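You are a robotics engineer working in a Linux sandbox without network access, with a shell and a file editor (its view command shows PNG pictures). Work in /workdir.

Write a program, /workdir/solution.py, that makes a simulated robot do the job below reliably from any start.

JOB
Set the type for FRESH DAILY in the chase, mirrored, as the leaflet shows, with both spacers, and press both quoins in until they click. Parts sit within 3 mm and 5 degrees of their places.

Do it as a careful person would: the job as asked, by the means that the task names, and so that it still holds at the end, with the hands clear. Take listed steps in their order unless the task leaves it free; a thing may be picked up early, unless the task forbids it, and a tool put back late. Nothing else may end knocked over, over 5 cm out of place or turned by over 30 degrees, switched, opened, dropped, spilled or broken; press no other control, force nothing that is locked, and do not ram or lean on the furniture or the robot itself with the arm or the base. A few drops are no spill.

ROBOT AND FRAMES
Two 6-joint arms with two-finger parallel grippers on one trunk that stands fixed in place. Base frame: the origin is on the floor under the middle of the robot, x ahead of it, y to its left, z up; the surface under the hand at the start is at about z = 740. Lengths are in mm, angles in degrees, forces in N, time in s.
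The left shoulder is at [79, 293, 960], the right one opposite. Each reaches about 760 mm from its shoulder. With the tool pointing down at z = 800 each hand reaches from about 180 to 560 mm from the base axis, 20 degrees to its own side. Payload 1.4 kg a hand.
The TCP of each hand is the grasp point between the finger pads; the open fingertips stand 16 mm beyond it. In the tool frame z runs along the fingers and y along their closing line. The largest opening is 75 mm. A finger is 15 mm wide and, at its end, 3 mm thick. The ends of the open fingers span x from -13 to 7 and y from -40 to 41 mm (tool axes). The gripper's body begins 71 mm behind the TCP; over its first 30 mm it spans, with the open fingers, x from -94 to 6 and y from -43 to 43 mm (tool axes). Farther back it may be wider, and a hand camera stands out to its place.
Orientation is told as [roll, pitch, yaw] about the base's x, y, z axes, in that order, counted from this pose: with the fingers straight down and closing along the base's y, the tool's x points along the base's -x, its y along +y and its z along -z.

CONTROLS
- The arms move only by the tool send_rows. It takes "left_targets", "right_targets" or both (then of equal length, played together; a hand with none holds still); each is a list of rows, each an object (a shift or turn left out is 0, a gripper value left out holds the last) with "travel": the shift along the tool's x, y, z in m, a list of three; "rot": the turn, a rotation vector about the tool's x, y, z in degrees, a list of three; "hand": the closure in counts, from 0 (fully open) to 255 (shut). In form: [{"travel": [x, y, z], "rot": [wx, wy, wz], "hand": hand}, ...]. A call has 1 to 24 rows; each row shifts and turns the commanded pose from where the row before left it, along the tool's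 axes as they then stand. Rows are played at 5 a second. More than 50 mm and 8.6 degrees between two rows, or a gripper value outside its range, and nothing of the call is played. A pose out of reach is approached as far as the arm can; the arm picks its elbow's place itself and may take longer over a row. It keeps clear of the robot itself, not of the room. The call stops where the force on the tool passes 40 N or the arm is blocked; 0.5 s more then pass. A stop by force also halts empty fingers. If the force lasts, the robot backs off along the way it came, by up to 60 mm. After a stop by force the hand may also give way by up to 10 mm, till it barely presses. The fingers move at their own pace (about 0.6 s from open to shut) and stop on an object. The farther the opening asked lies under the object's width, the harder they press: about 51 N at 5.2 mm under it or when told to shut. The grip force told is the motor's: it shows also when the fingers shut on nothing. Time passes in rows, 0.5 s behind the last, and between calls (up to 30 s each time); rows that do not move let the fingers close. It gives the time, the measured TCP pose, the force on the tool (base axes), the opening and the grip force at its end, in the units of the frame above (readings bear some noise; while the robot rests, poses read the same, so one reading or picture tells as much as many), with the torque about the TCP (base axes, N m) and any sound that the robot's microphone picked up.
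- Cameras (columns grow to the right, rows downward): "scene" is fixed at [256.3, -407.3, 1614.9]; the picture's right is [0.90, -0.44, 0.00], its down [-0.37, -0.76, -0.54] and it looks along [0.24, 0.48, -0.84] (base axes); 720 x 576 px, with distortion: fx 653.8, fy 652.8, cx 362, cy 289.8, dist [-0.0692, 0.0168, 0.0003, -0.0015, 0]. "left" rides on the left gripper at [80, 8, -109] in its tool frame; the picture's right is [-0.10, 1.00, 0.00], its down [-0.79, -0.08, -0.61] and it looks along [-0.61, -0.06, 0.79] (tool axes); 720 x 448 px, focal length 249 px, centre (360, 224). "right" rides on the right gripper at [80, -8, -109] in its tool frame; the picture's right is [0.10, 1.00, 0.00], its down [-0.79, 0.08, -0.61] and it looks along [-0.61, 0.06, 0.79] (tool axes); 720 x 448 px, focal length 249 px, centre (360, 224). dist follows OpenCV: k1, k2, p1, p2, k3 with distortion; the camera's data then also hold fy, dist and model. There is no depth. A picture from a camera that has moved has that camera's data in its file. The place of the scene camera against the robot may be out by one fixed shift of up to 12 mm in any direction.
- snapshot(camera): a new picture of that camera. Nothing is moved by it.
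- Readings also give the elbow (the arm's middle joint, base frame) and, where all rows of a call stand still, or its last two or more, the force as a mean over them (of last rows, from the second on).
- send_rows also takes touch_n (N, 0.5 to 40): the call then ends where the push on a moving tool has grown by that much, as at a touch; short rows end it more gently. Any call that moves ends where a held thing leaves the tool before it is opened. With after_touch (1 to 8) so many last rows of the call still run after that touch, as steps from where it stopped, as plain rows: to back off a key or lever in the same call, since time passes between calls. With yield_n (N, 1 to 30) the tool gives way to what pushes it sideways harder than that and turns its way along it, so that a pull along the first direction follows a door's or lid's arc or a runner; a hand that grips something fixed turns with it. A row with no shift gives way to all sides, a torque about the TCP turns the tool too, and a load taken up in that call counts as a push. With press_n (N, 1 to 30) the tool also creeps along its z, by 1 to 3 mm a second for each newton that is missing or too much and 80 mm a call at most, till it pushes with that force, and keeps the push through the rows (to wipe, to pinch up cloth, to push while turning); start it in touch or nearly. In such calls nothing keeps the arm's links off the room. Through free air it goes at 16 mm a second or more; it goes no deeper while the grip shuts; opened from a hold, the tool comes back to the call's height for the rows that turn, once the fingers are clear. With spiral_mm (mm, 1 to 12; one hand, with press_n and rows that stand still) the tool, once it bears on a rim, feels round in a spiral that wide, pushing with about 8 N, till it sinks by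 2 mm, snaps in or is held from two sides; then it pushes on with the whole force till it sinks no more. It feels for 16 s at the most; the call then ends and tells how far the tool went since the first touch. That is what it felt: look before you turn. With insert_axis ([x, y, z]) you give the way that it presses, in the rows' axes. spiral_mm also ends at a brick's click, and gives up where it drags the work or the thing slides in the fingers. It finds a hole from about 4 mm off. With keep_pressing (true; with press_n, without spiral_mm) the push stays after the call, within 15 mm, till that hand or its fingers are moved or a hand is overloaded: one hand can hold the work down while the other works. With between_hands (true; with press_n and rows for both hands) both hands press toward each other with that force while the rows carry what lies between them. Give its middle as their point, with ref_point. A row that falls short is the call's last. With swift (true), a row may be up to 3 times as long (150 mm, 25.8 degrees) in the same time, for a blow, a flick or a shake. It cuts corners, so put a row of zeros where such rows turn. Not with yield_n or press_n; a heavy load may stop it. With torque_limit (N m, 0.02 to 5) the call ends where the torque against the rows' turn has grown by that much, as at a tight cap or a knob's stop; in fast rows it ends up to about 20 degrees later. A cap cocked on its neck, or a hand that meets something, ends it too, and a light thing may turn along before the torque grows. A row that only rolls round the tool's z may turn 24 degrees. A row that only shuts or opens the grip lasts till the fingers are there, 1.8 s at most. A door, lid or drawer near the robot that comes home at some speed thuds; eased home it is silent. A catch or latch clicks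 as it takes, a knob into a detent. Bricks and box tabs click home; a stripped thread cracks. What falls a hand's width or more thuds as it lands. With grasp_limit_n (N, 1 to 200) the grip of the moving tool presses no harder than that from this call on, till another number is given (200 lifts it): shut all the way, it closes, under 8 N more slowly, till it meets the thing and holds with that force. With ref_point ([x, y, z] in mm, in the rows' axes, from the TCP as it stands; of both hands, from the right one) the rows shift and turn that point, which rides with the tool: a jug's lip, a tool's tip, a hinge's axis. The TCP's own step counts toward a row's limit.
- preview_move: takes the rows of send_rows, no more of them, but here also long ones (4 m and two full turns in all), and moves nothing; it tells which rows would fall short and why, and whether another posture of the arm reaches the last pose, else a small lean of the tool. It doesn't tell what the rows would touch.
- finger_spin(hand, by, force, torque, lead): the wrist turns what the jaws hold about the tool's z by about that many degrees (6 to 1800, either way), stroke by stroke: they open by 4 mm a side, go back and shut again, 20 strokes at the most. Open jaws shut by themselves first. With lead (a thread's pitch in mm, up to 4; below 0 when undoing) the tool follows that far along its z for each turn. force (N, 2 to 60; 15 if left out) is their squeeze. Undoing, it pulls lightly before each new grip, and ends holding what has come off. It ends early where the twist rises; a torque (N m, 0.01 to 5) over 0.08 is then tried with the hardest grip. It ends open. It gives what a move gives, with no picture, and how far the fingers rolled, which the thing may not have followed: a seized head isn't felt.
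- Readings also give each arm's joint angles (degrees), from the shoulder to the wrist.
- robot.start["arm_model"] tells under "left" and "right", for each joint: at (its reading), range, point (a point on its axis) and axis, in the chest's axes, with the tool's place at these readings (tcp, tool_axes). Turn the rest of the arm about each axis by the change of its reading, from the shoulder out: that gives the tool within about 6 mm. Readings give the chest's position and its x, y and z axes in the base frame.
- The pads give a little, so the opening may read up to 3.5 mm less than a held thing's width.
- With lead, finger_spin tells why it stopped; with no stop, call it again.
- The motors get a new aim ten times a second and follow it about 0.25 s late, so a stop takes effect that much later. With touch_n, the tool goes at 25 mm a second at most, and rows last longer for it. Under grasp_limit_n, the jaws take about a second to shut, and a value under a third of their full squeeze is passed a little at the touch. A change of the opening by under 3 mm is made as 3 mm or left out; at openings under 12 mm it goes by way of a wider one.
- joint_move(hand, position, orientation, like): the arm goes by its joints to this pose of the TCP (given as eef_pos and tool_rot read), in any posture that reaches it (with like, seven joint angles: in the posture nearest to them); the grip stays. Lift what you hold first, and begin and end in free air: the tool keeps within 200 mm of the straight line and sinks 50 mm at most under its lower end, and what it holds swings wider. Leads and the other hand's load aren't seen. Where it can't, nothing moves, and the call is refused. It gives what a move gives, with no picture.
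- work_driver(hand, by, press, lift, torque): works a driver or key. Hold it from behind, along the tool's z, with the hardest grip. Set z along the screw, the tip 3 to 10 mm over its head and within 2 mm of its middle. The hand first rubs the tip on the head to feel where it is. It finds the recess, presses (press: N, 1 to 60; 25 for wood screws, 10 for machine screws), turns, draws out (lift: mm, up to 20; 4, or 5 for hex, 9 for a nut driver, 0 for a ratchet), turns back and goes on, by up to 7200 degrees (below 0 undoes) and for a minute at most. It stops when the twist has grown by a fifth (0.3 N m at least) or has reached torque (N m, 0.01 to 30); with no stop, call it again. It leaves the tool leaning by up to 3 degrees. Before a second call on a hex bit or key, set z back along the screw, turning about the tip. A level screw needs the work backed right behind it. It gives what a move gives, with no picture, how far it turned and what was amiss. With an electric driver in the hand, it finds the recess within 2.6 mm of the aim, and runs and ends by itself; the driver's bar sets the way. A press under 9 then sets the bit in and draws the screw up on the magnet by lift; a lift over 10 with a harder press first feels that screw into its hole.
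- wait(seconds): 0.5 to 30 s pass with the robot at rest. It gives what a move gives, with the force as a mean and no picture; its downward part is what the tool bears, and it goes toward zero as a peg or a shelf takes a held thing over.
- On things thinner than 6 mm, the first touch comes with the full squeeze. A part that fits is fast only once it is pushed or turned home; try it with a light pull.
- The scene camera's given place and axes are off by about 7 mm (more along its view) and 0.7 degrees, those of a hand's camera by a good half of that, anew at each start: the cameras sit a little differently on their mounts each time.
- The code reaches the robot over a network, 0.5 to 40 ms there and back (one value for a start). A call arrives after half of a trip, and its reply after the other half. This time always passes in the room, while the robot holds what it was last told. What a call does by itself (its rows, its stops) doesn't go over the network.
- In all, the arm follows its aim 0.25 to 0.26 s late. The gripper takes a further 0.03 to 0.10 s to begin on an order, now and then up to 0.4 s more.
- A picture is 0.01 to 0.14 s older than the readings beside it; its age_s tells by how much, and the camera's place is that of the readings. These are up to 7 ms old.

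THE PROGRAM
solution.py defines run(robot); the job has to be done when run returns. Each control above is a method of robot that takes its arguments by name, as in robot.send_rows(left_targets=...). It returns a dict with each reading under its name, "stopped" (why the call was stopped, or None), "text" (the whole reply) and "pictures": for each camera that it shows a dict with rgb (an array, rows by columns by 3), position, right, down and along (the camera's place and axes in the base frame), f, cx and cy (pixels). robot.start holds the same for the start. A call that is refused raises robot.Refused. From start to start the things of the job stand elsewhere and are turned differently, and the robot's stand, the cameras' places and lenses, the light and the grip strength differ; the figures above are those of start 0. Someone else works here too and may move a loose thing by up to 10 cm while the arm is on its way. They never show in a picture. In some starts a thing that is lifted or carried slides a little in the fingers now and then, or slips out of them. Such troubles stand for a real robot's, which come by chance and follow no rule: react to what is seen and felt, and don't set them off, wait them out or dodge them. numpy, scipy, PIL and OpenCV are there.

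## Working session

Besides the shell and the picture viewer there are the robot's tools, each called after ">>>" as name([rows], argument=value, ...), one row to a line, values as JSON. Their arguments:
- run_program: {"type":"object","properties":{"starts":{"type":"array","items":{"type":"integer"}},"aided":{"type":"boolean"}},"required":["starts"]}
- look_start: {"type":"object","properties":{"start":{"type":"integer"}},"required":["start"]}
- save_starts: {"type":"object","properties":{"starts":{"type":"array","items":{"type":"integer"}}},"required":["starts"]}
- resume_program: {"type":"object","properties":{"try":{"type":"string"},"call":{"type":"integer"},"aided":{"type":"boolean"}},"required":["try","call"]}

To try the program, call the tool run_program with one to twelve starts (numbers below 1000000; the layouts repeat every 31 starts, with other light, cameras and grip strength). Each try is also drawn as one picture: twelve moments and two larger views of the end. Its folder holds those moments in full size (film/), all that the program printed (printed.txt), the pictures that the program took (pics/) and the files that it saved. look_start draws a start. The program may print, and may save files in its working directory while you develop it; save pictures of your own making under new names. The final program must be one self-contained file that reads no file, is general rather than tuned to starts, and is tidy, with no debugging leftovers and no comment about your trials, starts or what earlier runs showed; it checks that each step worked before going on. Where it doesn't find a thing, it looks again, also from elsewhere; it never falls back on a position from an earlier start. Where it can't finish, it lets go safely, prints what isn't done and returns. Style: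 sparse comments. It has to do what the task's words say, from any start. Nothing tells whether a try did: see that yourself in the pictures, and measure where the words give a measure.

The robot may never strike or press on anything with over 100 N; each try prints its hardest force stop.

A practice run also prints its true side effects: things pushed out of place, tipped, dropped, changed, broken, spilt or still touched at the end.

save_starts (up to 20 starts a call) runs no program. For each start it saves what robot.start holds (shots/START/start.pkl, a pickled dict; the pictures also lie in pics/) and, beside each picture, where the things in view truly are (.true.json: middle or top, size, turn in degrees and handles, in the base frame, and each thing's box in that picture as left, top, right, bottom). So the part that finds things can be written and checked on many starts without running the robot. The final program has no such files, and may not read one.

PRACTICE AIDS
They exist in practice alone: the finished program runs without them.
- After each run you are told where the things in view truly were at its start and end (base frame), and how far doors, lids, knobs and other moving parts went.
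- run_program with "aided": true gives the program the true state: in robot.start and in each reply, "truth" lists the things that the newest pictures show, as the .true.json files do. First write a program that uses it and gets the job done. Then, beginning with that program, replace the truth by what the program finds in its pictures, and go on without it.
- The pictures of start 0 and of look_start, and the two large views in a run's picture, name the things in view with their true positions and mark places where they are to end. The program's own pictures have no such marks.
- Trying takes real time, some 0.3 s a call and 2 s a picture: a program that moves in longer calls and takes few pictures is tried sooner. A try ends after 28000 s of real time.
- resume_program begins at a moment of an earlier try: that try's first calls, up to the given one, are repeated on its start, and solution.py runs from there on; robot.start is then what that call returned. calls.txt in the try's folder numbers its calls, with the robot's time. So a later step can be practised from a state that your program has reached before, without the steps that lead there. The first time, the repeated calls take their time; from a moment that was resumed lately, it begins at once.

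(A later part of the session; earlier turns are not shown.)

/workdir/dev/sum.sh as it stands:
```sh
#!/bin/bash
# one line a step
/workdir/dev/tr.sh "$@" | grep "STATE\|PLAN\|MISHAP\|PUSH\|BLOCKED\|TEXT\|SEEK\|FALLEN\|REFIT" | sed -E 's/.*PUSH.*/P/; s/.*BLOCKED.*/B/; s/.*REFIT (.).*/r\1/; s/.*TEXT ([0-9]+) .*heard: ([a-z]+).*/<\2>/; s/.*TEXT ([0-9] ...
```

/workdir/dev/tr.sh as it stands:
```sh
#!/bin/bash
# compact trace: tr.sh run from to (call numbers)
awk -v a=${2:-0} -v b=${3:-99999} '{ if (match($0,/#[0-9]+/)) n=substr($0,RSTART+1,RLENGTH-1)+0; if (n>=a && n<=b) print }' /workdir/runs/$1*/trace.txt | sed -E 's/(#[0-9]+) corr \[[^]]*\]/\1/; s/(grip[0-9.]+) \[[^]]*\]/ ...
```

```bash
cd /workdir; cat src/60_scene.py src/70_plan.py
```

```text
# ---------------------------------------------------------------- what is known of the table

LEAFLET_LEAN = 28.0


def mismatch(thing, pose):
    """Distance and angle between a thing and a pose, whichever way round it fits best."""
    steps = np.array([between(thing.pose @ S, pose) for S in thing.shape.symmetries])
    return norm(steps[0, :3]), norm(steps[:, 3:]).min()


def sole(part):
    """Points round the bottom of a part."""
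    rest = rest_of(part.pose)
    a, b, c = abs(rest[:3, :3]) @ part.shape.half
    ring = np.array([(a, b, -c), (-a, b, -c), (-a, -b, -c), (a, -b, -c)])
    return carry(part.pose @ inv(rest), np.linspace(ring, np.roll(ring, 1, 0), 10, endpoint=False).reshape(-1, 3))


def heel(kind, pose):
    """The height of the highest point of a part's bottom."""
    return sole(Thing(kind, pose))[:, 2].max()


def settled(part, floor):
    """The pose in which a part comes to lie flat."""
    R = levelled(part.pose)[:3, :3]
    return frame(R, (*sole(part).mean(0)[:2], floor + abs(R[2]) @ part.shape.half))


def perches(kind, pose, swings):
    """The poses of a part that has one end on the bed and the other, swung by these angles, on the rim."""
    half = SHAPES[kind].half
    for end, swing in itertools.product((0, 180), swings):
        foot = turn("z", end + 90 * half.argmax()) @ shift(half.max(), 0, -half[2])
        yield pose @ foot @ turn("z", swing) @ turn("y", np.degrees((RIM - BED) / (2 * half.max() - 3))) @ inv(foot)


def agreement(things):
    return (sum(t.seen * t.support for t in things) + 2) / (sum(t.seen for t in things) + 4)


class Scene:
    def __init__(self):
        self.chase = None
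        self.loose, self.placed, self.lost, self.walls = [], [], [], []
        self.bare = np.zeros(CELLS.shape[:2], bool)

    @property
    def forme(self):
        return [self.chase, *self.placed] if self.chase else []

    @property
    def things(self):
        return self.forme + self.loose

    def in_view(self, view, share=0.7):
        return [t for t in self.loose if view.sharpness(t.place) > 0.35 and view.sees(t.corners()).mean() >= share]

    def align(self, view, groups, radius):
        """Roughly lay the groups of things over the picture by moving the view."""
        matches = [(*best_shift(view, group, self.things, radius), 1 + 2 * (self.chase in group)) for group in groups]
        matches = [match for match in matches if match[2] > 0.15]
        if not matches:
            return
        shifts, points, scores, weights = map(np.array, zip(*matches))
        targets, prior = view.project(points) + shifts, view.pose
        info = stiffness([radius / 4] * 3 + [radius / 16] * 3)
        for scale in np.geomspace(radius, 4, 8):
            miss, *nudged = view.project(points + 0.01 * np.eye(4, 3, -1)[:, None]) - targets
            slope = np.moveaxis(nudged - miss, 0, -1) * -100
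            A = np.concatenate([slope, np.radians(np.cross((points - view.place)[:, None], slope))], -1).reshape(-1, 6)
            weight = np.repeat(scores * weights / (1 + (norm(miss) / scale) ** 2) ** 2, 2)
            gradient = A.T @ (weight * miss.ravel()) + info @ between(prior, view.pose)
            view.pose = moved(view.pose, -np.linalg.solve(A.T @ (weight[:, None] * A) + info, gradient))

    def fit(self, view, play):
        """Fit the view, and the loose things within their play; tells how well the picture bears that out."""
        loose = self.in_view(view)
        before = [t.pose for t in loose]
        for thing in loose:
            thing.info = stiffness([play, play, 0.01, 0.01, 0.01, 3])
        view.info = stiffness([5, 5, 5, 2, 2, 2])
        adjust([view], loose + self.forme, self.loose)
        for thing, pose in zip(loose, before):
            if thing.support < 0.35:
                thing.pose = pose
        return agreement(loose + self.forme)

    def guesses(self, view, radius):
        """Sets the view to one likely pose after another."""
        prior, forme = view.pose, [self.forme] * bool(self.chase)
        loose = [[t] for t in sorted(self.in_view(view), key=lambda t: -view.sharpness(t.place))]
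        for groups, rise in ((loose + forme, 0), (forme, 0), (loose[:3], 0), ([], 0), (forme or loose, 7), (forme or loose, -7)):
            view.pose = shift(z=rise) @ prior
            self.align(view, groups, radius)
            yield view.pose

    def register(self, view, radius):
        before, trials = [t.pose for t in self.loose], []
        for _ in self.guesses(view, radius):
            trials.append((self.fit(view, 2), view.pose))
            for thing, pose in zip(self.loose, before):
                thing.pose = pose
            if trials[-1][0] > 0.68:
                break
        view.pose = max(trials, key=lambda trial: trial[0])[1]
        self.fit(view, 2)

    def look(self, arm, radius=30):
        """Take a picture, find out where the hand is, and bring the list of things up to date."""
        view = arm.picture()
        self.register(view, radius)
        if not any(t.support > 0.4 for t in self.in_view(view) + self.forme):
            view.pose = arm.pose @ arm.mount
            self.merge(view)
            self.fit(view, 30)
        if not self.chase:
            self.note_chase(view)
        self.merge(view)
        self.fit(view, 2)
        arm.locate(view, learn=sum(t.seen * (t.support > 0.4) for t in self.in_view(view) + self.forme) > 100)
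        for spacer in (t for t in self.in_view(view, 0.4) if "spacer" in t.kind and t.support > 0.4):
            if view.sharpness(spacer.place) > 0.8 and not (self.chase and self.on_chase(spacer)):
                find_ends(view, spacer, self.things)
        for quoin in (t for t in self.in_view(view, 1) if t.kind == "quoin" and t.support > 0.4):
            quoin.boss += boss_evidence(view, quoin, RESTS[0]) - boss_evidence(view, quoin, RESTS[3])
            if quoin.boss < 0:
                quoin.pose, quoin.boss = quoin.pose @ shift(z=-BOSS) @ turn("x", 180), -quoin.boss
        near = norm(CELLS - view.place) < 2.6 * (view.place[2] - TABLE)
        self.bare |= near & view.sees(CELLS) & (view.shows(CELLS, BARE) > 0.5)
        return view

    def overlap(self, part):
        """How far a part cuts into the others beyond what measuring explains. The long spacer gives way to all."""
        others = [t for t in self.forme if t is not part and t.kind != "long spacer"]
        return max(0, -1 - clearance(sole(part) + 5 * UP, others))

    def refit(self, view, part, before):
        """Search round about for a part in the chase that may have been pushed."""
        home, offsets, fits = self.chase.pose @ part.slot.pose, (0, -6, 6, -12, 12), []
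        if part.kind == "long spacer":
            guesses = [home @ shift(x) @ turn("z", 0.8 * yaw) for x in offsets for yaw in offsets]
        else:
            guesses = [home @ shift(x, y) for x in offsets[:3] for y in offsets if part.kind != "short spacer"]
        for part.pose, part.info in [(before, None), (home, None), *((pose, LEVEL) for pose in (part.pose, *guesses))]:
            adjust([view], [part], [t for t in self.things if t is not part], (1.5,) if part.info is None else (8, 4, 2.5, 1.5))
            surprise = 0.1 * ramp(max(mismatch(part, before)), 1, 4) + 0.12 * self.overlap(part)
            fits.append((agreement([part]) - surprise, part.pose, part.support, part.seen))
        _, part.pose, part.support, part.seen = max(fits, key=lambda fit: fit[0])

    def measure_forme(self, view):
        """Find where the parts in the chase now lie; one that is not found lying flat counts as lost."""
        before = {part: part.pose for part in self.placed}
        for part in self.placed:
            part.info = stiffness([1.5, 1.5, 0.02, 0.02, 0.02, 2])
        view.info = stiffness([2, 2, 2, 1, 1, 1])
        adjust([view], self.forme, self.loose)
        for part in sorted(self.placed, key=lambda t: t.kind == "long spacer"):
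            if part.seen > 12 and part.support < 0.5 or self.overlap(part):
                self.refit(view, part, before[part])
            hemmed_in = part.kind == "short spacer" and len(self.placed) > 2
            if part.seen > 25 and part.support < 0.3 and not hemmed_in:
                self.placed.remove(part)
                self.lost.append(part)

    def relief(self, things):
        """The height of whatever lies on the table, by the millimetre; very high where there is no table."""
        heights = np.full(int(CELL) * np.array(CELLS.shape[1::-1]), TABLE + 300, np.float32)
        table = CELLS[cv2.morphologyEx(np.uint8(self.bare), cv2.MORPH_OPEN, np.ones((3, 3))) > 0]
        bed = carry(self.chase.pose, CORNERS * (*CHASE_IN, BED))
        for points in [table, self.chase.corners(), bed] + [t.corners() for t in things + self.walls if t is not self.chase]:
            paint(heights, points[:, :2] - CELLS[0, 0, :2], points[:, 2].max())
        return cv2.erode(heights, np.ones((5, 5)))

    def on_chase(self, thing):
        return (abs(carry(inv(self.chase.pose), sole(thing))[:, :2]) < np.add(CHASE_IN, 8)).all(1).any()

    def note_chase(self, view):
        chase = find_chase(view)
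        if chase:
            yaw = (heading(chase.pose[:3, 0]) + 90) % 180 - 90
            place = view.ground(view.project(chase.place), TABLE)
            self.chase = Thing("chase", shift(*place) @ turn("z", yaw))
            self.chase.info = LEVEL
            self.fit(view, 5)

    def merge(self, view):
        """Add the parts that are new or are read better now, and strike out those that have gone."""
        gone = [t for t in self.in_view(view, 1) if t.support < 0.25 and t.seen > 15]
        for new in find_parts(view, self.forme):
            ray = unit(new.place - view.place)
            apart = {t: norm((np.eye(3) - 0.8 * (t.kind == new.kind) * np.outer(ray, ray)) @ (t.place - new.place)) for t in self.loose}
            old = min(apart, key=apart.get, default=None)
            if old and apart[old] < 15:
                same = old.kind == new.kind and (mismatch(old, new.pose)[1] < 15 or old.kind == "quoin"
                                                 and mismatch(old, new.pose @ turn("x", 180))[1] < 15)
                tipped = not old.flat or old.kind in TYPE_CASE and old.pose[2, 2] < 0.5
                better = new.clarity * new.score ** 3 > old.clarity * old.score ** 3 and not tipped
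                if same and better:
                    old.clarity, old.score = new.clarity, new.score
                if old not in gone and (same or not better):
                    continue
                self.loose.remove(old)
            self.loose.append(new)
        self.lost += gone
        self.loose = [t for t in self.loose if t not in gone]

    def track(self, arm):
        """Take a picture after a small move and find out where the hand is."""
        view, trials = arm.picture(), []
        setting = arm.held and norm(self.chase.place - arm.held.place) < 130
        things = self.forme + ([] if setting else self.in_view(view, 0.25))
        for _ in itertools.chain([view.pose], self.guesses(view, 24)):
            view.info = stiffness([2.5, 2.5, 2.5, 0.6, 0.6, 0.6])
            adjust([view], things, self.loose, (7, 4, 2.5, 1.5))
            trials.append((agreement(things), view.pose))
            if trials[-1][0] > 0.6:
                break
        else:
            view.pose = max(trials, key=lambda trial: trial[0])[1]
            adjust([view], things, self.loose, (2.5, 1.5))
        if agreement(things) > 0.35:
            arm.locate(view)
        elif arm.held and not setting:
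            view.pose = arm.pose @ arm.mount
        else:
            raise Mishap("the picture does not show what it should")
        return view

    def note_leaflet(self):
        """Put a leaning wall where the bare table ends behind the chase."""
        bare = cv2.morphologyEx(np.uint8(self.bare), cv2.MORPH_OPEN, np.ones((3, 3))) > 0
        ends = CELLS[len(bare) - 1 - bare[::-1].argmax(0), np.arange(bare.shape[1])][bare.any(0)]
        guesses = self.chase.pose @ shift(np.arange(90, 230, 4)[:, None]) @ turn("z", np.arange(-24, 25, 2))
        local = carry(inv(guesses.reshape(-1, 4, 4)), ends)
        close = ramp(abs(local[..., 0]), 14, 4) * (abs(local[..., 1]) < 300)
        best = close.sum(1).argmax()
        span = local[best, close[best] > 0, 1]
        if len(span) > 8:
            middle, half = span.max() - 215, np.array([40, 245, 170])
            pose = guesses.reshape(-1, 4, 4)[best] @ shift(y=middle) @ turn("y", LEAFLET_LEAN) @ shift(half[0], 0, half[2])
            self.walls = [Thing("leaflet", pose, bar_shape(half, BRIGHT))]

    def free_spots(self, part, anchors):
        """For each anchor, a place near it with room for the part and the fingers."""
        things = [t for t in self.things if t is not part] + self.walls
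        table = self.bare | (clearance(CELLS[:, :, None] + 3 * UP, self.things + [part]) < 20)
        table = cv2.morphologyEx(np.uint8(table), cv2.MORPH_CLOSE, np.ones((3, 3)))
        free = np.pad(table & (clearance(CELLS[:, :, None] + 3 * UP, things) > 3), 1)
        room = cv2.distanceTransform(free, cv2.DIST_L2, 5)[1:-1, 1:-1] * CELL - 5 - norm(part.shape.half[:2])
        merit = np.where(room > 5, 6 * np.minimum(room, 35), -np.inf)
        best = {np.argmax(merit - norm(CELLS[..., :2] - anchor[:2])) for anchor in anchors}
        return [CELLS.reshape(-1, 3)[i] for i in sorted(best) if room.flat[i] > 5]
# ---------------------------------------------------------------- planning grasps and regrasps

TILTS = (-40, -30, -20, -10, 0, 10, 20, 27, 34, 41, 48, 54)
SHALLOW, DEEP = 7.0, 12.0
PICK_SPARE = 14
DROPS = (0, 2, 4, 6, 8)
TRANSFER_COST = 8.0

Transfer = collections.namedtuple("Transfer", "arm grasp width spare put final")


def put_spare(part):
    """How far the fingers open in the chase. A finger between the quoins would spring the first one."""
    return 10 if part.kind == "quoin" else 4


def grasps_of(shape, rest, nips=(0,)):
    """Hand poses in a part's frame with their width and cost, for the part lying in this way."""
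    half = abs(rest[:3, :3]) @ shape.half
    for yaw in (0, 90, 180, 270):
        along, across = half[:2] if yaw % 180 == 0 else half[1::-1]
        deep = min(DEEP, 2 * half[2] - 5)
        holds = [(deep, x) for x in ((0, -15, 15, -30, 30) if along > 25 else (0, -0.35 * along, 0.35 * along))]
        holds += [(SHALLOW, nip * along) for nip in nips if nip or deep == DEEP]
        for tilt, (depth, x) in itertools.product(TILTS, holds if across < 22 else ()):
            centring = np.clip(depth * np.tan(np.radians(tilt - 21)) / 2, -0.3 * along, 0.3 * along)
            tip = shift(x + centring, 0, half[2] - depth + 5.4 * abs(np.sin(np.radians(tilt))))
            cost = ((tilt - 3) / 28) ** 2 + 2.5 * abs(x) / along + (depth < deep)
            yield inv(rest) @ turn("z", yaw) @ tip @ turn("y", -tilt) @ DOWN @ inv(TIP), round(2 * across), cost


def skewed(grasp, width, cost):
    """Grasps that are not square to the faces, which will do for a move across the table."""
    for axis, angle in itertools.product("xz", (-18, -9, 9, 18)):
        yield grasp @ TIP @ turn(axis, angle) @ inv(TIP), width + abs(angle) // 4, cost + abs(angle) / 3


def leanings(pose, shape, axes, angles):
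    """The pose, and the same leant over by these angles with its lowest point as high, each with a cost."""
    yield pose, 0.0
    rest = rest_of(pose)
    for axis, angle, sign in itertools.product(axes, angles, (1, -1)):
        leant = pose @ inv(rest) @ turn(axis, sign * angle) @ rest
        yield shift(z=(abs(leant[2, :3]) - abs(pose[2, :3])) @ shape.half) @ leant, (angle / 9) ** 2


class Stations:
    """Poses at which a part may be taken or let go, with the cost of each arm and grasp there."""

    def __init__(self, planner, entries):
        self.planner = planner
        self.nodes, self.poses, price, self.spare = map(np.array, zip(*entries))
        self.checked = np.zeros(len(price), bool)
        self.costs = np.full((len(planner.arms), len(price), len(planner.grasps)), np.inf, np.float32)
        height = np.einsum("pk,gkj->pgj", self.poses[:, 2], planner.grasps)
        lowest = (height[..., :3] @ HAND_TIPS.T).min(-1) + height[..., 3] - TABLE
        pose, grasp = np.nonzero(lowest > 12)
        tools = self.poses[pose] @ planner.grasps[grasp]
        tilt = np.degrees(np.arctan2(-tools[:, 2, 0], -tools[:, 2, 2]))
        poor_view = (0.45 if planner.part.kind in TYPE_CASE else 0.9) * np.maximum(abs(tilt + 5) - 17, 0)
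        square = abs(planner.grasps[grasp, :3, 1]).max(1) > 0.995
        setting = np.where(self.spare[pose] == put_spare(planner.part), np.where(square, poor_view, np.inf), 0)
        for costs, arm in zip(self.costs, planner.arms):
            costs[pose, grasp] = price[pose] + arm.strain(tools) + setting + 3 * ramp(lowest[pose, grasp], 24, 12)

    def check(self, index):
        """Add the cost of coming near other things at one pose."""
        planner, spare = self.planner, self.spare[index]
        self.checked[index] = True
        least, ample = (0.3, 2.5) if spare < PICK_SPARE else (1.5, 7)
        for width in np.unique(planner.widths):
            rows = np.flatnonzero((planner.widths == width) & np.isfinite(self.costs[:, index]).any(0))
            local = hand_points(width, spare)
            points = carry(self.poses[index] @ planner.grasps[rows], local)
            tips = local[:, 2] > -10
            gap = np.min([clearance(points[:, tips], planner.obstacles), clearance(points[:, ~tips], planner.obstacles) - 4,
                          clearance(points, planner.scene.walls) - 4], 0)
            fits = (gap > least) & (points[..., 2].min(1) > TABLE + 2.5)
            self.costs[:, index, rows] += np.where(fits, 3 * ramp(gap, ample, least) ** 2, np.inf)


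class Planner:
    """Finds the cheapest chain of grasps that takes a part to its goal, if need be by way of the table."""

    START, GOAL = 0, 1

    def __init__(self, scene, arms, part, goal):
        self.scene, self.arms, self.part, self.goal = scene, arms, part, goal
        self.obstacles = [t for t in scene.things if t is not part]
        self.holder = next((arm for arm in arms if arm.held is part), None)
        now = rest_of(part.pose)
        self.rests = [now]
        if all((now @ S)[2, 2] < 0.5 for S in part.shape.symmetries):
            self.rests += [RESTS[0]] + ([RESTS[1], RESTS[4]] if now[2, 2] < -0.5 else [])

    def choose_among(self, grasps):
        if self.holder:
            grasps = grasps + [(inv(self.holder.grip), round(self.holder.opening + 1.2), 0.0)]
        self.grasps, self.widths, prices = map(np.array, zip(*grasps))
        self.prices = np.tile(prices, (len(self.arms), 1))
        for failed in self.part.failures:
            alike = np.einsum("gij,ij->g", self.grasps[:, :3, :3], failed.grasp[:3, :3])
            self.prices[self.arms.index(failed.arm)] += 4 * ramp(alike, 2.7, 3)

    def on_table(self, rests, leans):
        """Picks and puts at free places, each pose with a node of its own."""
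        place, shape = self.part.place, self.part.shape
        anchors = [place, *np.array([(400, 0), (300, 0), (450, 130), (450, -130), (380, 280), (380, -280)])]
        poses = [shift(*spot + abs(rest[2, :3]) @ shape.half * UP) @ turn("z", yaw) @ rest
                 for spot in self.scene.free_spots(self.part, anchors) for yaw in range(0, 360, 30) for rest in rests]
        picks = [(node, pose, 0, PICK_SPARE) for node, pose in enumerate(poses, 2)]
        puts = [(node, leant, price + norm(pose[:3, 3] - place) / 500, PICK_SPARE) for node, pose in enumerate(poses, 2)
                for leant, price in leanings(pose, shape, "xy", leans)]
        return picks, puts

    def search(self, picks, puts):
        picks, puts = Stations(self, picks), Stations(self, puts)
        for _ in range(400):
            to_go = np.full(max(picks.nodes.max(), self.GOAL) + 1, np.inf, np.float32)
            to_go[self.GOAL] = 0
            for _ in range(5):
                onward = puts.costs + to_go[puts.nodes, None]
                whole = picks.costs + (onward.min(1) + self.prices + TRANSFER_COST)[:, None]
                np.minimum.at(to_go, picks.nodes, whole.min((0, 2)))
            if self.holder:
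                whole[:, picks.nodes == self.START] = np.inf
                arm = self.arms.index(self.holder)
                whole[arm, 0, -1] = to_go[self.START] = onward[arm, :, -1].min() + TRANSFER_COST
                picks.checked[0] = True
            if np.isinf(to_go[self.START]):
                break
            node, route, settled = self.START, [], True
            while node != self.GOAL:
                rows = np.flatnonzero(picks.nodes == node)
                arm, row, grasp = np.unravel_index(whole[:, rows].argmin(), whole[:, rows].shape)
                pick, put = rows[row], onward[arm, :, grasp].argmin()
                node = puts.nodes[put]
                route.append(Transfer(self.arms[arm], self.grasps[grasp], self.widths[grasp],
                                      picks.spare[pick], puts.poses[put], node == self.GOAL))
                for stations, index in ((picks, pick), (puts, put)):
                    if not stations.checked[index]:
                        stations.check(index)
                        settled = False
            if settled:
                return route, to_go[self.START]
        return [], np.inf

    def route(self):
        part = self.part
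        self.choose_among([grasp for rest in self.rests for grasp in grasps_of(part.shape, rest)])
        picks = [(self.START, part.pose, 0, PICK_SPARE)]
        puts = [(self.GOAL, shift(z=drop) @ goal @ S, 4 * price + 0.3 * drop, put_spare(part))
                for goal, price in leanings(self.goal, part.shape, "y", (4, 8, 12) if part.kind == "long spacer" else ())
                for S in part.shape.symmetries for drop in DROPS[:1 if part.kind == "quoin" else None]]
        route, cost = self.search(picks, puts)
        if cost > 2 * TRANSFER_COST + 3:
            lean = 40 if "spacer" in part.kind else 12  # a spacer can only be righted by letting it tip over
            more_picks, more_puts = self.on_table(self.rests, [lean] * (len(self.rests) > 1))
            route = self.search(picks + more_picks, puts + more_puts)[0] or route
        return route

    def aside(self):
        """A way to any free place on the table, if need be with a poor grasp or a tumble."""
        grasps = [skew for grasp in grasps_of(self.part.shape, self.rests[0]) for skew in skewed(*grasp)]
        grasps += [grasp for rest in RESTS if rest[2, :3] @ self.part.pose[2, :3] > 0.25
                   for grasp in grasps_of(self.part.shape, rest, (0, -0.7, 0.7))]
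        self.choose_among([] if self.holder else grasps)
        picks = [(self.START, self.part.pose, PICK_SPARE - spare, spare) for spare in (PICK_SPARE, 7)]
        puts = (self.on_table(RESTS, (12, 24, 36)) if self.holder else self.on_table(self.rests[:1], () if self.part.flat else (20,)))[1]
        puts = [(self.GOAL, pose, price + 8 * (rest_of(pose) is not self.rests[0]) + 9 * (norm(pose[:3, 3] - self.part.place) < 30), spare)
                for _, pose, price, spare in puts]
        return [transfer._replace(final=False) for transfer in self.search(picks, puts)[0]] if puts else []


def outlook(scene, arms, spot, views):
    """The arm and the pose of its hand for a good sight of the spot, from elsewhere than the views."""
    yaws, tilts, backs = np.array(list(itertools.product(range(0, 360, 15), (-15, 0, 15), (0, 40, 80, 130, 190)))).T
    poses = shift(*spot[:2], TABLE + 115) @ turn("z", yaws) @ shift(-backs) @ turn("y", -tilts) @ DOWN
    price = backs / 40 + tilts / 30 + 99 * (clearance(carry(poses, hand_points(75, 0)), scene.walls) < 20)
    eyes = (poses @ arms[0].mount)[:, :3, 3]
    for view in views:
        price += 4 * ramp(norm(eyes - view.place), 150, 0) + 7 * np.cos(np.radians(heading(eyes - spot) - heading(view.place - spot))) ** 2
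    costs = np.array([price + arm.strain(poses) + 3 * rank for rank, arm in enumerate(arms)])
    arm, best = np.unravel_index(costs.argmin(), costs.shape)
    if costs[arm, best] > 99:
        raise Mishap("no camera can get there")
    return arms[arm], poses[best]


def pointing(scene, arms, spots, end):
    """The arm and the pose of its shut fingertips that best reach one of the spots and go on from it to the end."""
    choices = itertools.product(range(len(spots)), range(0, 360, 15), TILTS, (0, -12, 12, -24, 24))
    rank, yaws, tilts, leans = np.array(list(choices)).T
    tips = (shift(*spots[rank].T) @ turn("z", yaws + heading(scene.chase.pose[:3, 0]))
            @ turn("x", leans) @ turn("y", -tilts) @ DOWN)
    price = rank + (yaws % 90 > 0) + ((tilts + 5) / 20) ** 2 + abs(leans) / 8
    beyond = shift(*18 * unit(end - spots[0])) @ tips
    costs = np.array([price + np.maximum(arm.strain(tips @ inv(TIP)), arm.strain(beyond @ inv(TIP))) for arm in arms])
    able = costs.min(0) < 30
    points = carry(tips[able] @ inv(TIP), hand_points(0, 0))
    gap = np.min([clearance(points + way, scene.things + scene.walls) for way in (0, end - tips[able, None, :3, 3])], 0)
    costs[:, able] += 6 * ramp(gap, 5, 0) ** 2 + 2 * np.maximum(-gap, 0) + 99 * (gap < -1.5)
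    arm, best = np.unravel_index(costs.argmin(), costs.shape)
    if costs[arm, best] >= 30:
        raise Mishap("the fingers cannot get there")
    return arms[arm], tips[best]
```

```bash
cd /workdir; sed -n 1,300p src/80_job.py
```

```text
# ---------------------------------------------------------------- the job

ROW_X, QUOIN_X = 27.65, 23.2
SHORT_SPACER_Y, LONG_SPACER_Y, QUOIN_Y = -53.4, 19.75, -69.9


class Slot:
    """A place in the chase, and the way that its part is closed up after setting."""

    def __init__(self, kind, x, y, snug):
        self.kind, self.snug = kind, np.array([*snug, 0.0])
        self.pose = shift(x, y, BED + SHAPES[kind].half[2])
        self.pokes = self.presses = 0


def layout():
    """The slots in the leaflet's order."""
    slots = [Slot("short spacer", 0, SHORT_SPACER_Y, (0, -2)), Slot("long spacer", 0, LONG_SPACER_Y, (0, 0))]
    for word, x in (("FRESH", ROW_X), ("DAILY", -ROW_X)):
        widths = np.array([TYPE_CASE[letter][0] for letter in word])
        start = SHORT_SPACER_Y + SHAPES["short spacer"].half[1]
        gap = (CHASE_IN[1] - start - widths.sum()) / (len(word) + 1)
        for letter, y in zip(word, start + np.cumsum(widths + gap) - widths / 2):
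            slots.append(Slot(letter, x, y, (0, 0) if letter == word[-1] else (0, -3)))
    return slots + [Slot("quoin", x, QUOIN_Y, (0, 0)) for x in (QUOIN_X, -QUOIN_X)]


FLOOR = TABLE + BED
CRUISE, HOVER = 62.0, 45.0
SHOULDER = np.eye(6)[1]
MOST_STEPS, MOST_MISHAPS_IN_A_ROW = 120, 8
# Rounds of looking over the table: the hand's height, then x, y (to the arm's own side) and tilt at each stop.
SURVEYS = [(940, [(290, 250, -5), (440, 250, 15), (440, 30, 15), (290, 50, -5)]),
           (890, [(280, 400, -15), (430, 380, 10), (510, 200, 20), (470, 0, 20), (380, 150, 0), (280, 0, -25), (280, 200, -25)])]


def weights(tolerances, axes=np.eye(3)):
    return np.kron(np.eye(2), axes.T) / np.array(tolerances, float)[:, None]


def slanted(tolerances, way):
    """Weights for tolerances round a line that goes down this way."""
    return weights(tolerances) @ (np.eye(6) + np.outer(np.r_[way[:2], 0, 0, 0, 0], np.eye(6)[2]))


class Ledge:
    """The top of a wall or a part that another part has to get past on its way down."""

    def __init__(self, thing, planes):
        top = planes[planes[:, 2].argmax()]
        self.thing, self.sides = thing, planes[abs(planes[:, 2]) < 0.5]
        middle = np.linalg.lstsq(planes[:, :3], -planes[:, 3], rcond=None)[0]
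        self.top = middle[2] - top @ np.r_[middle, 1]

    def beside(self, points):
        return (points @ self.sides[:, :3].T + self.sides[:, 3]).max(-1)

    def margin(self, points, way):
        return self.beside(points + np.maximum(points[..., 2:] - self.top, 0) * way).min(-1)


def best_entry(points, way, ledges, wanted):
    """The level shift with which the points best clear the ledges going that way, and their margins then."""
    best = np.zeros(3)
    for pitch in (0.6, 0.08):
        offsets = best + pitch * PATCH[14:-14, 14:-14].reshape(-1, 3)
        margins = np.array([ledge.margin(points + offsets[:, None], way) for ledge in ledges])
        index = np.argmin((np.maximum(np.reshape(wanted, (-1, 1)) - margins, 0) ** 2).sum(0) + 0.01 * norm(offsets) ** 2)
        best = offsets[index]
    return best, margins[:, index]


class Doubt:
    """How a held part may truly sit against what the camera makes of it, narrowed down each time it meets a ledge."""

    def __init__(self, ray):
        draws = np.random.default_rng(0).normal(size=(3000, 7)) * np.linspace(0, 1.6, 3000)[:, None]
        draws[:, 0] *= 1.4
        self.steps = draws[:, 1:] * (0.3, 0.3, 0.3, 0.5, 0.5, 0.3) + np.outer(draws[:, 0], np.r_[1.5 * ray, 0, 0, 0])
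        self.costs = norm(draws) ** 2

    def pose(self, part):
        return moved(part.pose, self.steps[self.costs.argmin()])

    def level(self, part):
        return heel(part.kind, self.pose(part))

    def blocked(self, part, ledges):
        points = sole(part)
        points = points + self.steps[:, None, :3] + np.cross(np.radians(self.steps[:, None, 3:]), points - part.place)
        beside = np.array([ledge.beside(points) for ledge in ledges])
        above = np.array([points[..., 2] - ledge.top for ledge in ledges])
        apart = np.hypot(np.maximum(beside + 0.15, 0) / 0.15, above / 0.4).min((0, 2))
        sunk = np.maximum(-np.maximum(beside, above), 0).max((0, 2)) / 0.4
        self.costs = self.costs + np.minimum(apart ** 2 + sunk ** 2, 16)


class Compositor:
    def __init__(self, robot):
        self.arms = [Arm(robot, name) for name in SIDE]
        self.scene = Scene()
        self.slots = layout()
        self.at_work = set(self.arms)
        self.surveys, self.locked = 0, []

    @property
    def clicks(self):
        return sum(arm.clicks for arm in self.arms)

    def raised(self, arm, pose):
        points = hand_points(round(arm.opening), 0)
        if arm.held:
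            points = np.vstack([points, carry(arm.grip, CORNERS * arm.held.shape.half)])
        pose = shift(z=max(0, TABLE + CRUISE - carry(pose, points)[:, 2].min())) @ pose
        return shift(x=min(0, clearance(carry(pose, points), self.scene.walls) - 20) + max(0, 20 - plate_gap(pose))) @ pose

    def travel(self, arm, pose):
        """Go up, across over the top of the parts, and down."""
        path = arm.line(arm.pose, self.raised(arm, arm.pose), 18)
        arm.residue = np.eye(4)
        start, end = arm.pose_at(path[-1]), self.raised(arm, pose)
        a, b = path[-1], arm.joints(end)[0]
        count = 2 + int(max(norm(between(start, end)[:3]) / 38, norm(b - a) / 9))
        for t in np.linspace(0, 1, count + 1)[1:]:
            passing = arm.pose_at(a + t * (b - a))
            passing[2, 3] = start[2, 3] + t * (end[2, 3] - start[2, 3])
            path.append(arm.joints(self.raised(arm, passing))[0])
        arm.follow(path + arm.line(end, pose, 12))

    def park(self, arm):
        self.travel(arm, shift(300, 420 * arm.side, 970) @ turn("z", 25 * arm.side) @ DOWN)
        self.at_work.discard(arm)

    def engage(self, arm):
        for other in self.at_work - {arm}:
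            self.park(other)
        self.at_work.add(arm)
        arm.anchor()

    def survey(self):
        height, stops = SURVEYS[self.surveys % len(SURVEYS)]
        views = []
        self.surveys += 1
        for arm in self.arms[::-1]:
            self.engage(arm)
            for x, y, tilt in stops:
                self.travel(arm, self.raised(arm, shift(x, y * arm.side + 30, height) @ turn("y", -tilt) @ DOWN))
                views.append(self.scene.look(arm, 44))
        if self.scene.chase:
            self.scene.note_leaflet()
        return views

    def look_at(self, spot, views=()):
        arm, pose = outlook(self.scene, sorted(self.arms, key=lambda arm: arm not in self.at_work), spot, views)
        self.engage(arm)
        self.travel(arm, pose)
        return self.scene.look(arm)

    def seek(self, kind, last_seen=None):
        """Look for a part round where it was last seen, or else all over the table."""
        scene, before, views = self.scene, list(self.scene.loose), []
        while len(views) < 3:
            views += self.survey() if last_seen is None else [self.look_at(last_seen.place, views)]
            if any(t.kind == kind and t.sure and t not in before for t in scene.loose):
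                return
        known = scene.forme + [t for t in scene.loose if t.sure or t in before]
        empty = [slot for slot in self.slots if slot.kind == kind and not self.part_in(slot)]
        seeds = [pose for home in map(self.home, empty) for pose in (home, *perches(kind, home, (0, -10, 10)))]
        seeds += [last_seen.pose] if last_seen else []
        part = find_fallen(kind, views, known, scene.relief(known), seeds)
        if part:
            scene.loose = [t for t in scene.loose if t in known or norm(t.place - part.place) > 30]
            part.slot = next((s for s in empty if np.less(mismatch(part, self.home(s)), 4).all() and part.support > 0.5), None)
            if part.slot:
                part.pose = settled(part, FLOOR)
            elif max(mismatch(part, settled(part, TABLE))) < 4:
                part.pose = settled(part, TABLE)
            (scene.placed if part.slot else scene.loose).append(part)

    def watch(self, arm):
        view = self.scene.track(arm)
        if arm.held:
            self.check_grip(arm, view, np.clip(0.7 * arm.held.support, 0.3, 0.5))
        return view

    def check_grip(self, arm, view, enough):
        """Measure how the part sits between the fingers; with too little support, see whether it has slid or turned."""
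        part, fits = arm.held, []
        if arm.opening < 6:
            raise Mishap(f"{part.kind} slipped out of the fingers")
        for play, twist, handicap in ((0.6, 1.2, 1.0), (3, 1, 1.15), (6, 12, 1.55)):
            part.pose = arm.pose @ arm.grip
            part.info = stiffness([play, 0.2, play, 0.3, twist, 0.3], arm.pose[:3, :3], (arm.pose @ TIP)[:3, 3] - part.place)
            adjust([view], [part], self.scene.things, (14, 9, 6, 4, 2.5, 1.5) if fits else (3, 2, 1.5))
            mirage = part.kind == "quoin" and len(fits) == 2 and mismatch(part, arm.pose @ arm.grip)[1] < 13
            fits.append((0 if mirage else part.support * part.seen / handicap, part.support, part.pose))
            if part.support > enough:
                break
        _, part.support, pose = max(fits, key=lambda fit: fit[0])
        if part.support > 0.3:
            arm.grip = inv(arm.pose) @ pose
        part.pose = arm.pose @ arm.grip

    def steer(self, arm, target, scale, tries):
        """Bring the held part, or else the fingertips, to the target by sight; tells the miss in tolerances."""
        for left in range(tries, -1, -1):
            pivot = arm.held.pose if arm.held else arm.pose @ TIP
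            error = between(pivot, target)
            miss = abs(scale @ error).max()
            if miss < 1 + 0.08 * (tries - left) or not left:
                return miss
            if norm(error[:3]) > 8 or norm(error[3:]) > 5:
                arm.go(target @ inv(pivot) @ arm.pose, 6)
            else:
                arm.trim(pivot, target, scale)
            self.watch(arm)

    def take(self, part, transfer):
        """Grip the part; tells whether it still lay as planned."""
        arm, planned = transfer.arm, part.pose
        self.engage(arm)
        self.travel(arm, shift(z=HOVER) @ part.pose @ transfer.grasp)
        self.scene.look(arm)
        if part not in self.scene.loose or max(mismatch(part, planned)) > 6:
            return False
        arm.set_opening(transfer.width + transfer.spare)
        target = part.pose @ transfer.grasp @ TIP
        axes = turn("z", heading(target[:3, 1]) - 90)[:3, :3]
        self.steer(arm, shift(z=18) @ target, weights([3, transfer.spare / 6.4, 4, 1.5, 2, 2], axes), 4)
        if part.seen > 20 and part.support < 0.2:
            raise Mishap(f"{part.kind} is no longer where it was")
        if self.steer(arm, target, weights([1.3, 1.6, 1.1, 1.5, 2.2, 2.5], axes), 8) > 2.5:
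            raise Mishap(f"the fingers did not get round {part.kind}")
        grip = inv(arm.pose) @ part.pose
        arm.set_opening(0)
        if not -6 < arm.opening - transfer.width < 1.5 + 3 * (not transfer.final):
            arm.set_opening(max(arm.opening + 8, transfer.width + transfer.spare))
            raise Mishap(f"{part.kind} was not gripped by its faces")
        squared = Rotation.align_vectors([(0, 1, 0)], [(grip @ transfer.grasp)[:3, 1]])[0].as_matrix()
        arm.held, arm.grip = part, frame(squared @ grip[:3, :3], grip[:3, 3])
        arm.grip[1, 3] = inv(transfer.grasp)[1, 3]
        self.scene.loose.remove(part)
        return True

    def release(self, arm, spare):
        arm.set_opening(arm.opening + 1.2 + spare)
        arm.held = None

    def bring(self, transfer):
        arm = transfer.arm
        self.travel(arm, shift(z=HOVER) @ transfer.put @ inv(arm.grip))
        view = self.scene.look(arm)
        self.check_grip(arm, view, 0.6)
        if "spacer" in arm.held.kind:
            find_ends(view, arm.held, self.scene.things)
            arm.grip = inv(arm.pose) @ arm.held.pose
        lowest = carry(transfer.put @ inv(arm.grip), HAND_TIPS)[:, 2].min()
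        if abs(between(inv(transfer.grasp), arm.grip)[4]) > 9 or lowest < TABLE + 6:
            raise Mishap(f"{arm.held.kind} has shifted in the fingers")

    def put_down(self, transfer):
        arm, part = transfer.arm, transfer.arm.held
        if rest_of(part.pose) is not rest_of(transfer.put):
            part.boss, part.clarity = min(part.boss, 0.3), 0.0
        self.bring(transfer)
        self.steer(arm, shift(z=7) @ transfer.put, weights([4, 4, 4, 3, 3, 5]), 3)
        self.steer(arm, transfer.put, weights([5, 5, 1.5, 3, 3, 6]), 4)
        self.release(arm, PICK_SPARE)
        part.pose = settled(part, TABLE)
        self.scene.loose.append(part)
        self.withdraw(arm)

    def ledges(self, points):
        ledges = [Ledge(thing, planes) for thing in self.scene.forme for planes in thing.solids()]
        return [ledge for ledge in ledges if ledge.margin(points, -UP) < 6]

    def lower_in(self, arm, target):
        """Get the held part's bottom below the rim, the last stretch by the shoulder alone, whose arc is sure."""
        part = arm.held

        def at(level):
            return shift(z=level - heel(part.kind, target)) @ target

        def entry(level, way, ledges, wanted):
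            offset, margins = best_entry(sole(Thing(part.kind, at(level))), way, ledges, wanted)
            return shift(*offset) @ at(level), margins

        ledges = self.ledges(sole(Thing(part.kind, target)))
        tall = np.array([ledge.top > FLOOR + 18 for ledge in ledges])
        if tall.any():
            self.steer(arm, entry(FLOOR + 34, -UP, ledges, np.where(tall, 4.5, -2))[0], weights([3, 2, 3.5, 1.3, 1.3, 1.3]), 5)
        self.steer(arm, entry(FLOOR + 18, -UP, ledges, np.where(tall, 3, -1))[0], weights([3, 2.5, 3.5, 1.2, 1.2, 1.2]), 5)
        doubt = Doubt(unit(part.place - (arm.pose @ arm.mount)[:3, 3]))
        leeway, angle = 0.3, np.degrees(0.45 / part.shape.half.max())
        for _ in range(40):
            pose = doubt.pose(part)
            points = sole(Thing(part.kind, pose))
            (way, rate), level = arm.descent(pose), points[:, 2].max()
            aim, best = entry(min(level - 0.5, FLOOR + 18), way, ledges, np.where(tall, 1.0, 1.4))
            clear = [ledge.top > level + 1.5 or ledge.margin(points, way) > min(most, 1) - leeway for ledge, most in zip(ledges, best)]
```

```bash
cd /workdir; sed -n 300,600p src/80_job.py
```

```text
            clear = [ledge.top > level + 1.5 or ledge.margin(points, way) > min(most, 1) - leeway for ledge, most in zip(ledges, best)]
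            error = between(pose, aim)
            if all(clear) and norm(error[:2]) < 3 + leeway and norm(error[3:]) < 3.5:
                sank = self.plunge(arm, max(level - (TABLE + RIM - 4), 5) / rate)
                if sank and doubt.level(part) < TABLE + RIM - 2:
                    seat = shift(*part.place - doubt.pose(part)[:3, 3]) @ at(min(heel(part.kind, target) + 2, FLOOR + 6))
                    self.steer(arm, seat, weights([1.1, 1.1, 1.8, 3, 3, 1.6 * angle]), 6)
                    if heel(part.kind, part.pose) < heel(part.kind, seat) + 4:
                        return seat
                    sank = False
                if not sank:
                    leeway = 0.3
                    doubt.blocked(part, ledges)
                    self.lift_off(arm)
            elif abs(arm.urge).max() > 0.9:
                self.lift_off(arm)
            elif norm(error[3:]) > 3:
                self.steer(arm, shift(z=3) @ aim, weights([3, 2.5, 3.5, 1.2, 1.2, 1.2]), 2)
            else:
                leeway += 0.07
                arm.trim(pose, aim, slanted([0.45, 0.45, 3, 2.5 * angle, 2.5 * angle, angle], way))
                self.watch(arm)
        raise Mishap(f"{part.kind} would not go in")

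    def plunge(self, arm, angle):
        """Lower the held part by the shoulder; tells whether all of it went down."""
        part = arm.held
        level = heel(part.kind, part.pose)
        for change, least in ((max(angle, 0.7), 1), (0.8, 1.8)):
            arm.jog(change * SHOULDER)
            self.watch(arm)
            if heel(part.kind, part.pose) < level - least:
                return True
        return False

    def lift_off(self, arm):
        start = arm.q[1]
        for _ in range(5):
            if arm.q[1] > start - 0.35:
                arm.jog(-0.3 * SHOULDER)
        arm.urge = np.zeros(6)
        self.watch(arm)

    def set_in(self, transfer, slot):
        arm, part = transfer.arm, transfer.arm.held
        self.bring(transfer)
        seat = self.lower_in(arm, transfer.put)
        if slot.snug.any():
            snug = seat[:3, 3] - part.place + self.scene.chase.pose[:3, :3] @ slot.snug
            arm.trim(part.pose, shift(*snug[:2]) @ part.pose, weights([1, 1, 2, 9, 9, 40 / part.shape.half.max()]))
            self.watch(arm)
        if part.kind == "quoin":
            clicks = sum(t.kind == "quoin" for t in self.scene.placed) + 1
            self.land(arm, transfer.put, clicks)
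            self.press_home(arm, part, clicks)
        self.release(arm, put_spare(part))
        part.pose, part.slot, slot.presses = settled(part, FLOOR), slot, 0
        self.scene.placed.append(part)
        view = self.withdraw(arm)
        if part in self.scene.placed and ("spacer" in part.kind or part.kind in TYPE_CASE and part.support < 0.5):
            self.check_seat(part, view)

    def check_seat(self, part, view):
        """Make sure, also from the side, that neither end of the part has stayed on the rim."""
        views = [view, self.look_at(part.place, [view])]
        guesses = [Thing(part.kind, pose) for pose in (part.pose, *perches(part.kind, part.pose, (0,)))]
        for guess in guesses:
            guess.info = LEVEL
            adjust(views, [guess], [t for t in self.scene.things if t is not part], (8, 5, 3, 2, 1.5))
        part.pose = max(guesses, key=lambda guess: guess.support + 0.03 * guess.flat).pose
        if not part.flat:
            self.unseat(part)

    def land(self, arm, goal, clicks):
        """Stand a quoin close to its place, where alone it catches. The bed tells how far it is from the camera."""
        quoin = arm.held
        for leeway in np.linspace(1.2, 2.4, 7):
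            arm.push(-7 * UP)
            ray = self.watch(arm).place - quoin.place
            error = goal[:3, 3] + 0.8 * UP - quoin.place
            error -= ray * np.clip(error[2] / ray[2], -0.02, 0.05)
            if self.clicks >= clicks or norm(error[:2]) < leeway:
                return
            way = arm.descent(quoin.pose)[0]
            aim = frame(goal[:3, :3], quoin.place + (*error[:2], 0) - 3.5 * way)
            self.lift_off(arm)
            self.steer(arm, aim, slanted([0.8, 1.5, 2, 3, 3, 2], way), 5)
        raise Mishap("the quoin did not get to its place")

    def press_home(self, arm, quoin, clicks):
        """Press harder and harder until so many clicks have been heard."""
        for force in (16, 23, 29, 34):
            if self.clicks < clicks:
                arm.push(-force * UP)
        if self.clicks >= clicks:
            self.locked.append(quoin)

    def poke(self, spots, end):
        """Bring the shut fingertips of the better placed hand to one of these spots in the chase."""
        arm, tip = pointing(self.scene, self.arms, np.array(spots), end)
        self.engage(arm)
        self.travel(arm, shift(z=HOVER) @ tip @ inv(TIP))
        arm.set_opening(0)
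        self.scene.look(arm)
        self.steer(arm, shift(z=16) @ tip, weights([2, 2, 4, 3, 3, 3]), 4)
        self.steer(arm, tip, weights([1.8, 1.8, 1.8, 4, 4, 4]), 6)
        return arm

    def withdraw(self, arm):
        closing = arm.pose[:3, 1]
        arm.go(shift(*HOVER * unit(UP - closing[2] * closing)) @ arm.pose, 8)
        arm.set_opening(75)
        view = self.scene.look(arm)
        if norm(arm.pose[:2, 3] - self.scene.chase.place[:2]) < 110:
            self.scene.measure_forme(view)
        return view

    def home(self, slot):
        return self.scene.chase.pose @ slot.pose

    def part_in(self, slot):
        return next((part for part in self.scene.placed if part.slot is slot), None)

    def tightest(self, slot):
        """The least room that the parts round an empty slot leave, and the ledge that leaves it."""
        points = sole(Thing(slot.kind, self.home(slot)))
        ledges = self.ledges(points)
        margins = best_entry(points, -UP, ledges, 1.4)[1] + [99 * (ledge.thing is self.scene.chase) for ledge in ledges]
        return margins.min(), ledges[margins.argmin()]

    def make_room(self, slot, room, ledge):
        """Push back the neighbour that narrows the slot."""
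        middle = self.home(slot)[:, 3]
        face = ledge.sides[np.argmax(ledge.sides @ middle)]
        touch = np.r_[middle[:2] - (face @ middle) * face[:2], FLOOR + 5]
        slot.pokes += 1
        arm = self.poke([touch + gap * face[:3] for gap in (9, 6)], touch + 4 * face[:3])
        arm.push(-2.5 * face[:3], (2 * room - face @ (arm.pose @ TIP)[:, 3] + 1) * face[:3])
        self.watch(arm)
        arm.go(shift(*3 * face[:3]) @ arm.pose)
        self.withdraw(arm)

    def press_again(self, quoins):
        """Press a quoin that may be loose with the fingertips; one that is off its place or will not click is set afresh."""
        if self.clicks < len(self.locked):
            self.locked = []
        offs = {quoin: max(mismatch(quoin, self.home(quoin.slot))) for quoin in quoins if quoin not in self.locked}
        quoin = max(offs, key=lambda quoin: offs[quoin] - 2 * quoin.slot.presses)
        if offs[quoin] > 2.5 or quoin.slot.presses:
            self.unseat(quoin)
        else:
            quoin.slot.presses += 1
            arm = self.poke([quoin.place + 15 * UP], quoin.place + 14 * UP)
            self.press_home(arm, quoin, self.clicks + 1)
            self.withdraw(arm)

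    def unseat(self, part):
        if part in self.scene.placed:
            self.scene.placed.remove(part)
            self.scene.loose.append(part)
        if part in self.locked:
            self.locked.remove(part)

    def advance(self, part, slot, aside):
        """Make the next transfer on the part's way to the slot, or lay it aside."""
        planner = Planner(self.scene, self.arms, part, self.home(slot))
        route = planner.aside() if aside else planner.route() or planner.aside()
        if not route:
            raise Mishap(f"there is no way to move {part.kind}")
        try:
            if planner.holder or self.take(part, route[0]):
                if route[0].final:
                    self.set_in(route[0], slot)
                else:
                    self.put_down(route[0])
        except Mishap:
            part.failures.append(route[0])
            raise

    def step(self):
        """Do what is needed next; tells whether the job is done."""
        scene = self.scene
        held = next((arm.held for arm in self.arms if arm.held), None)
        slot = next((s for s in self.slots if not self.part_in(s)), None)
        quoins = [t for t in scene.placed if t.kind == "quoin"]
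        if not scene.chase:
            self.survey()
        elif held:
            cramped = self.tightest(slot)[0] < 0 and slot.pokes < 2 + len(held.failures)
            self.advance(held, slot, held.kind != slot.kind or cramped or len(held.failures) % 2 == 0)
        elif scene.lost:
            lost = scene.lost.pop()
            if sum(t.kind == lost.kind for t in scene.things) < sum(s.kind == lost.kind for s in self.slots):
                self.seek(lost.kind, lost)
        elif self.clicks < len(quoins):
            self.press_again(quoins)
        elif not slot:
            scene.measure_forme(self.look_at(scene.chase.place))
            return all(map(self.part_in, self.slots))
        else:
            self.fill(slot)
        return False

    def fill(self, slot):
        stray = next(filter(self.scene.on_chase, self.scene.loose), None)
        part = max((t for t in self.scene.loose if t.kind == slot.kind), key=lambda t: t.score + t.pose[2, 2], default=None)
        room, ledge = self.tightest(slot)
        if stray:
            self.advance(stray, slot, stray.kind != slot.kind or stray.kind == "quoin" or room < 0)
        elif not part:
            self.seek(slot.kind)
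        elif room < 0.45 and slot.pokes < 2 + len(part.failures) + 2 * (room < 0):
            self.make_room(slot, room, ledge)
        elif room < -1:
            self.unseat(ledge.thing)
            slot.pokes = 0
        else:
            self.advance(part, slot, False)

    def recover(self):
        for arm in self.at_work:
            if arm.held:
                arm.set_opening(0)
            if arm.held and arm.opening < 6:
                arm.held.pose = arm.pose @ arm.grip
                self.scene.lost.append(arm.held)
                arm.held = None
            arm.go(self.raised(arm, arm.pose), 12)
            if not arm.held:
                arm.set_opening(75)
            view = self.scene.look(arm)
            if self.scene.chase and norm(arm.pose[:2, 3] - self.scene.chase.place[:2]) < 110:
                self.scene.measure_forme(view)

    def work(self):
        mishaps = 0
        for _ in range(MOST_STEPS):
            try:
                if mishaps:
                    self.recover()
                if mishaps > MOST_MISHAPS_IN_A_ROW or self.step():
                    break
                mishaps = 0
            except Mishap as mishap:
                print(f"Trying again: {mishap}")
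                mishaps += 1
        self.finish()

    def let_go(self, arm):
        """Lay down what the hand still holds, if need be from wherever the attempt at it ends."""
        part = arm.held
        try:
            self.advance(part, self.slots[0], True)
        except Mishap:
            if arm.held:
                part.pose = arm.pose @ arm.grip
                below = sample(self.scene.relief(self.scene.things), sole(part)[:, :2] - CELLS[0, 0, :2]).max()
                arm.go(shift(z=min(0, below + 2 - part.bottom)) @ arm.pose, 6)
                self.release(arm, PICK_SPARE)

    def finish(self):
        for arm in list(self.at_work):
            try:
                if arm.held:
                    self.let_go(arm)
                self.park(arm)
            except Mishap as mishap:
                print(f"The {arm.name} hand is not clear: {mishap}")
        for slot in self.slots:
            part = self.part_in(slot)
            if not part:
                print(f"Not done: {slot.kind} is not set")
            elif np.greater(mismatch(part, self.home(slot)), (3, 5)).any():
                print(f"Not done: {slot.kind} is off its place")
        if self.clicks < 2:
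            print("Not done: the quoins have not both clicked")


def run(robot):
    Compositor(robot).work()
```

```bash
cd /workdir; W=170 dev/sum.sh 027_start13 | tail -30; ls runs | tail -20
```

```text
2 
22 short spacer rw14 20>20 319,32>542,-30 B SEEK-SEAT s True 
86 long spacer rw18 34>34/4 608,-175>542,42 SEEK-SEAT l True 
129 F lw36 41>41 627,77>360,140 ; rw22 27>27 360,140>570,-12 
155 F rw22 27>27 359,140>570,-12 
201 R lw26 10>10 554,208>350,280 ; lw36 -30>-30 350,280>570,11 
237 R lw36 -30>-30 349,279>570,11 
271 E rw36 10>10 514,-137>330,40 ; lw36 -30>-30 330,40>570,36 
302 E lw36 -30>-30 332,40>570,36 
343 S rw36 0>0 416,-168>330,40 ; lw36 -20>-20 330,40>570,61 
376 S lw36 -20>-20 330,41>570,61 
418 H lw28 20>20 410,75>570,87 
467 P rl 
484 D lw27 20>20 428,189>514,-9 
531 A lw36 -10>-10 367,365>515,18 
580 I rw15 27>27 367,-229>515,41 
617 L lw36 10>10 472,390>515,60 
664 Y lw36 10>10 566,268>515,86 
719 quoin  ASIDE quoin rw38 41>41 628,-13>450,-130 
753 quoin rw38 41>-37/12 450,-133>380,-220 ; rw38 -20>-20 380,-220>565,-47 
779 quoin rw38 -20>-20 382,-224>565,-47 P P P P P P P !! step the quoin did not get to its place 
930 quoin rw38 -16/1>-16 568,-42>565,-47 P <snap> P rq 
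969 P rR rE 
986 quoin rw38 0>0 379,-31>330,0 ; lw38 -30>48/12 330,0>380,-30 ; rw18 20>20 380,-30>518,-47 
1017 quoin lw38 -30>48/12 329,->330,0 ; rw18 10>10 330,0>518,-47 
1042 quoin rw18 20>20 328,4>518,-47 P P P P <snap> P rR rE 
1113
024_start3
024_start6
025_start2
025_start3
025_start4
025_start5
025_start7
025_start8
026_start10
026_start12
026_start23
026_start24
026_start3
026_start9
027_start13
027_start14
027_start15
027_start16
027_start17
027_start23
```

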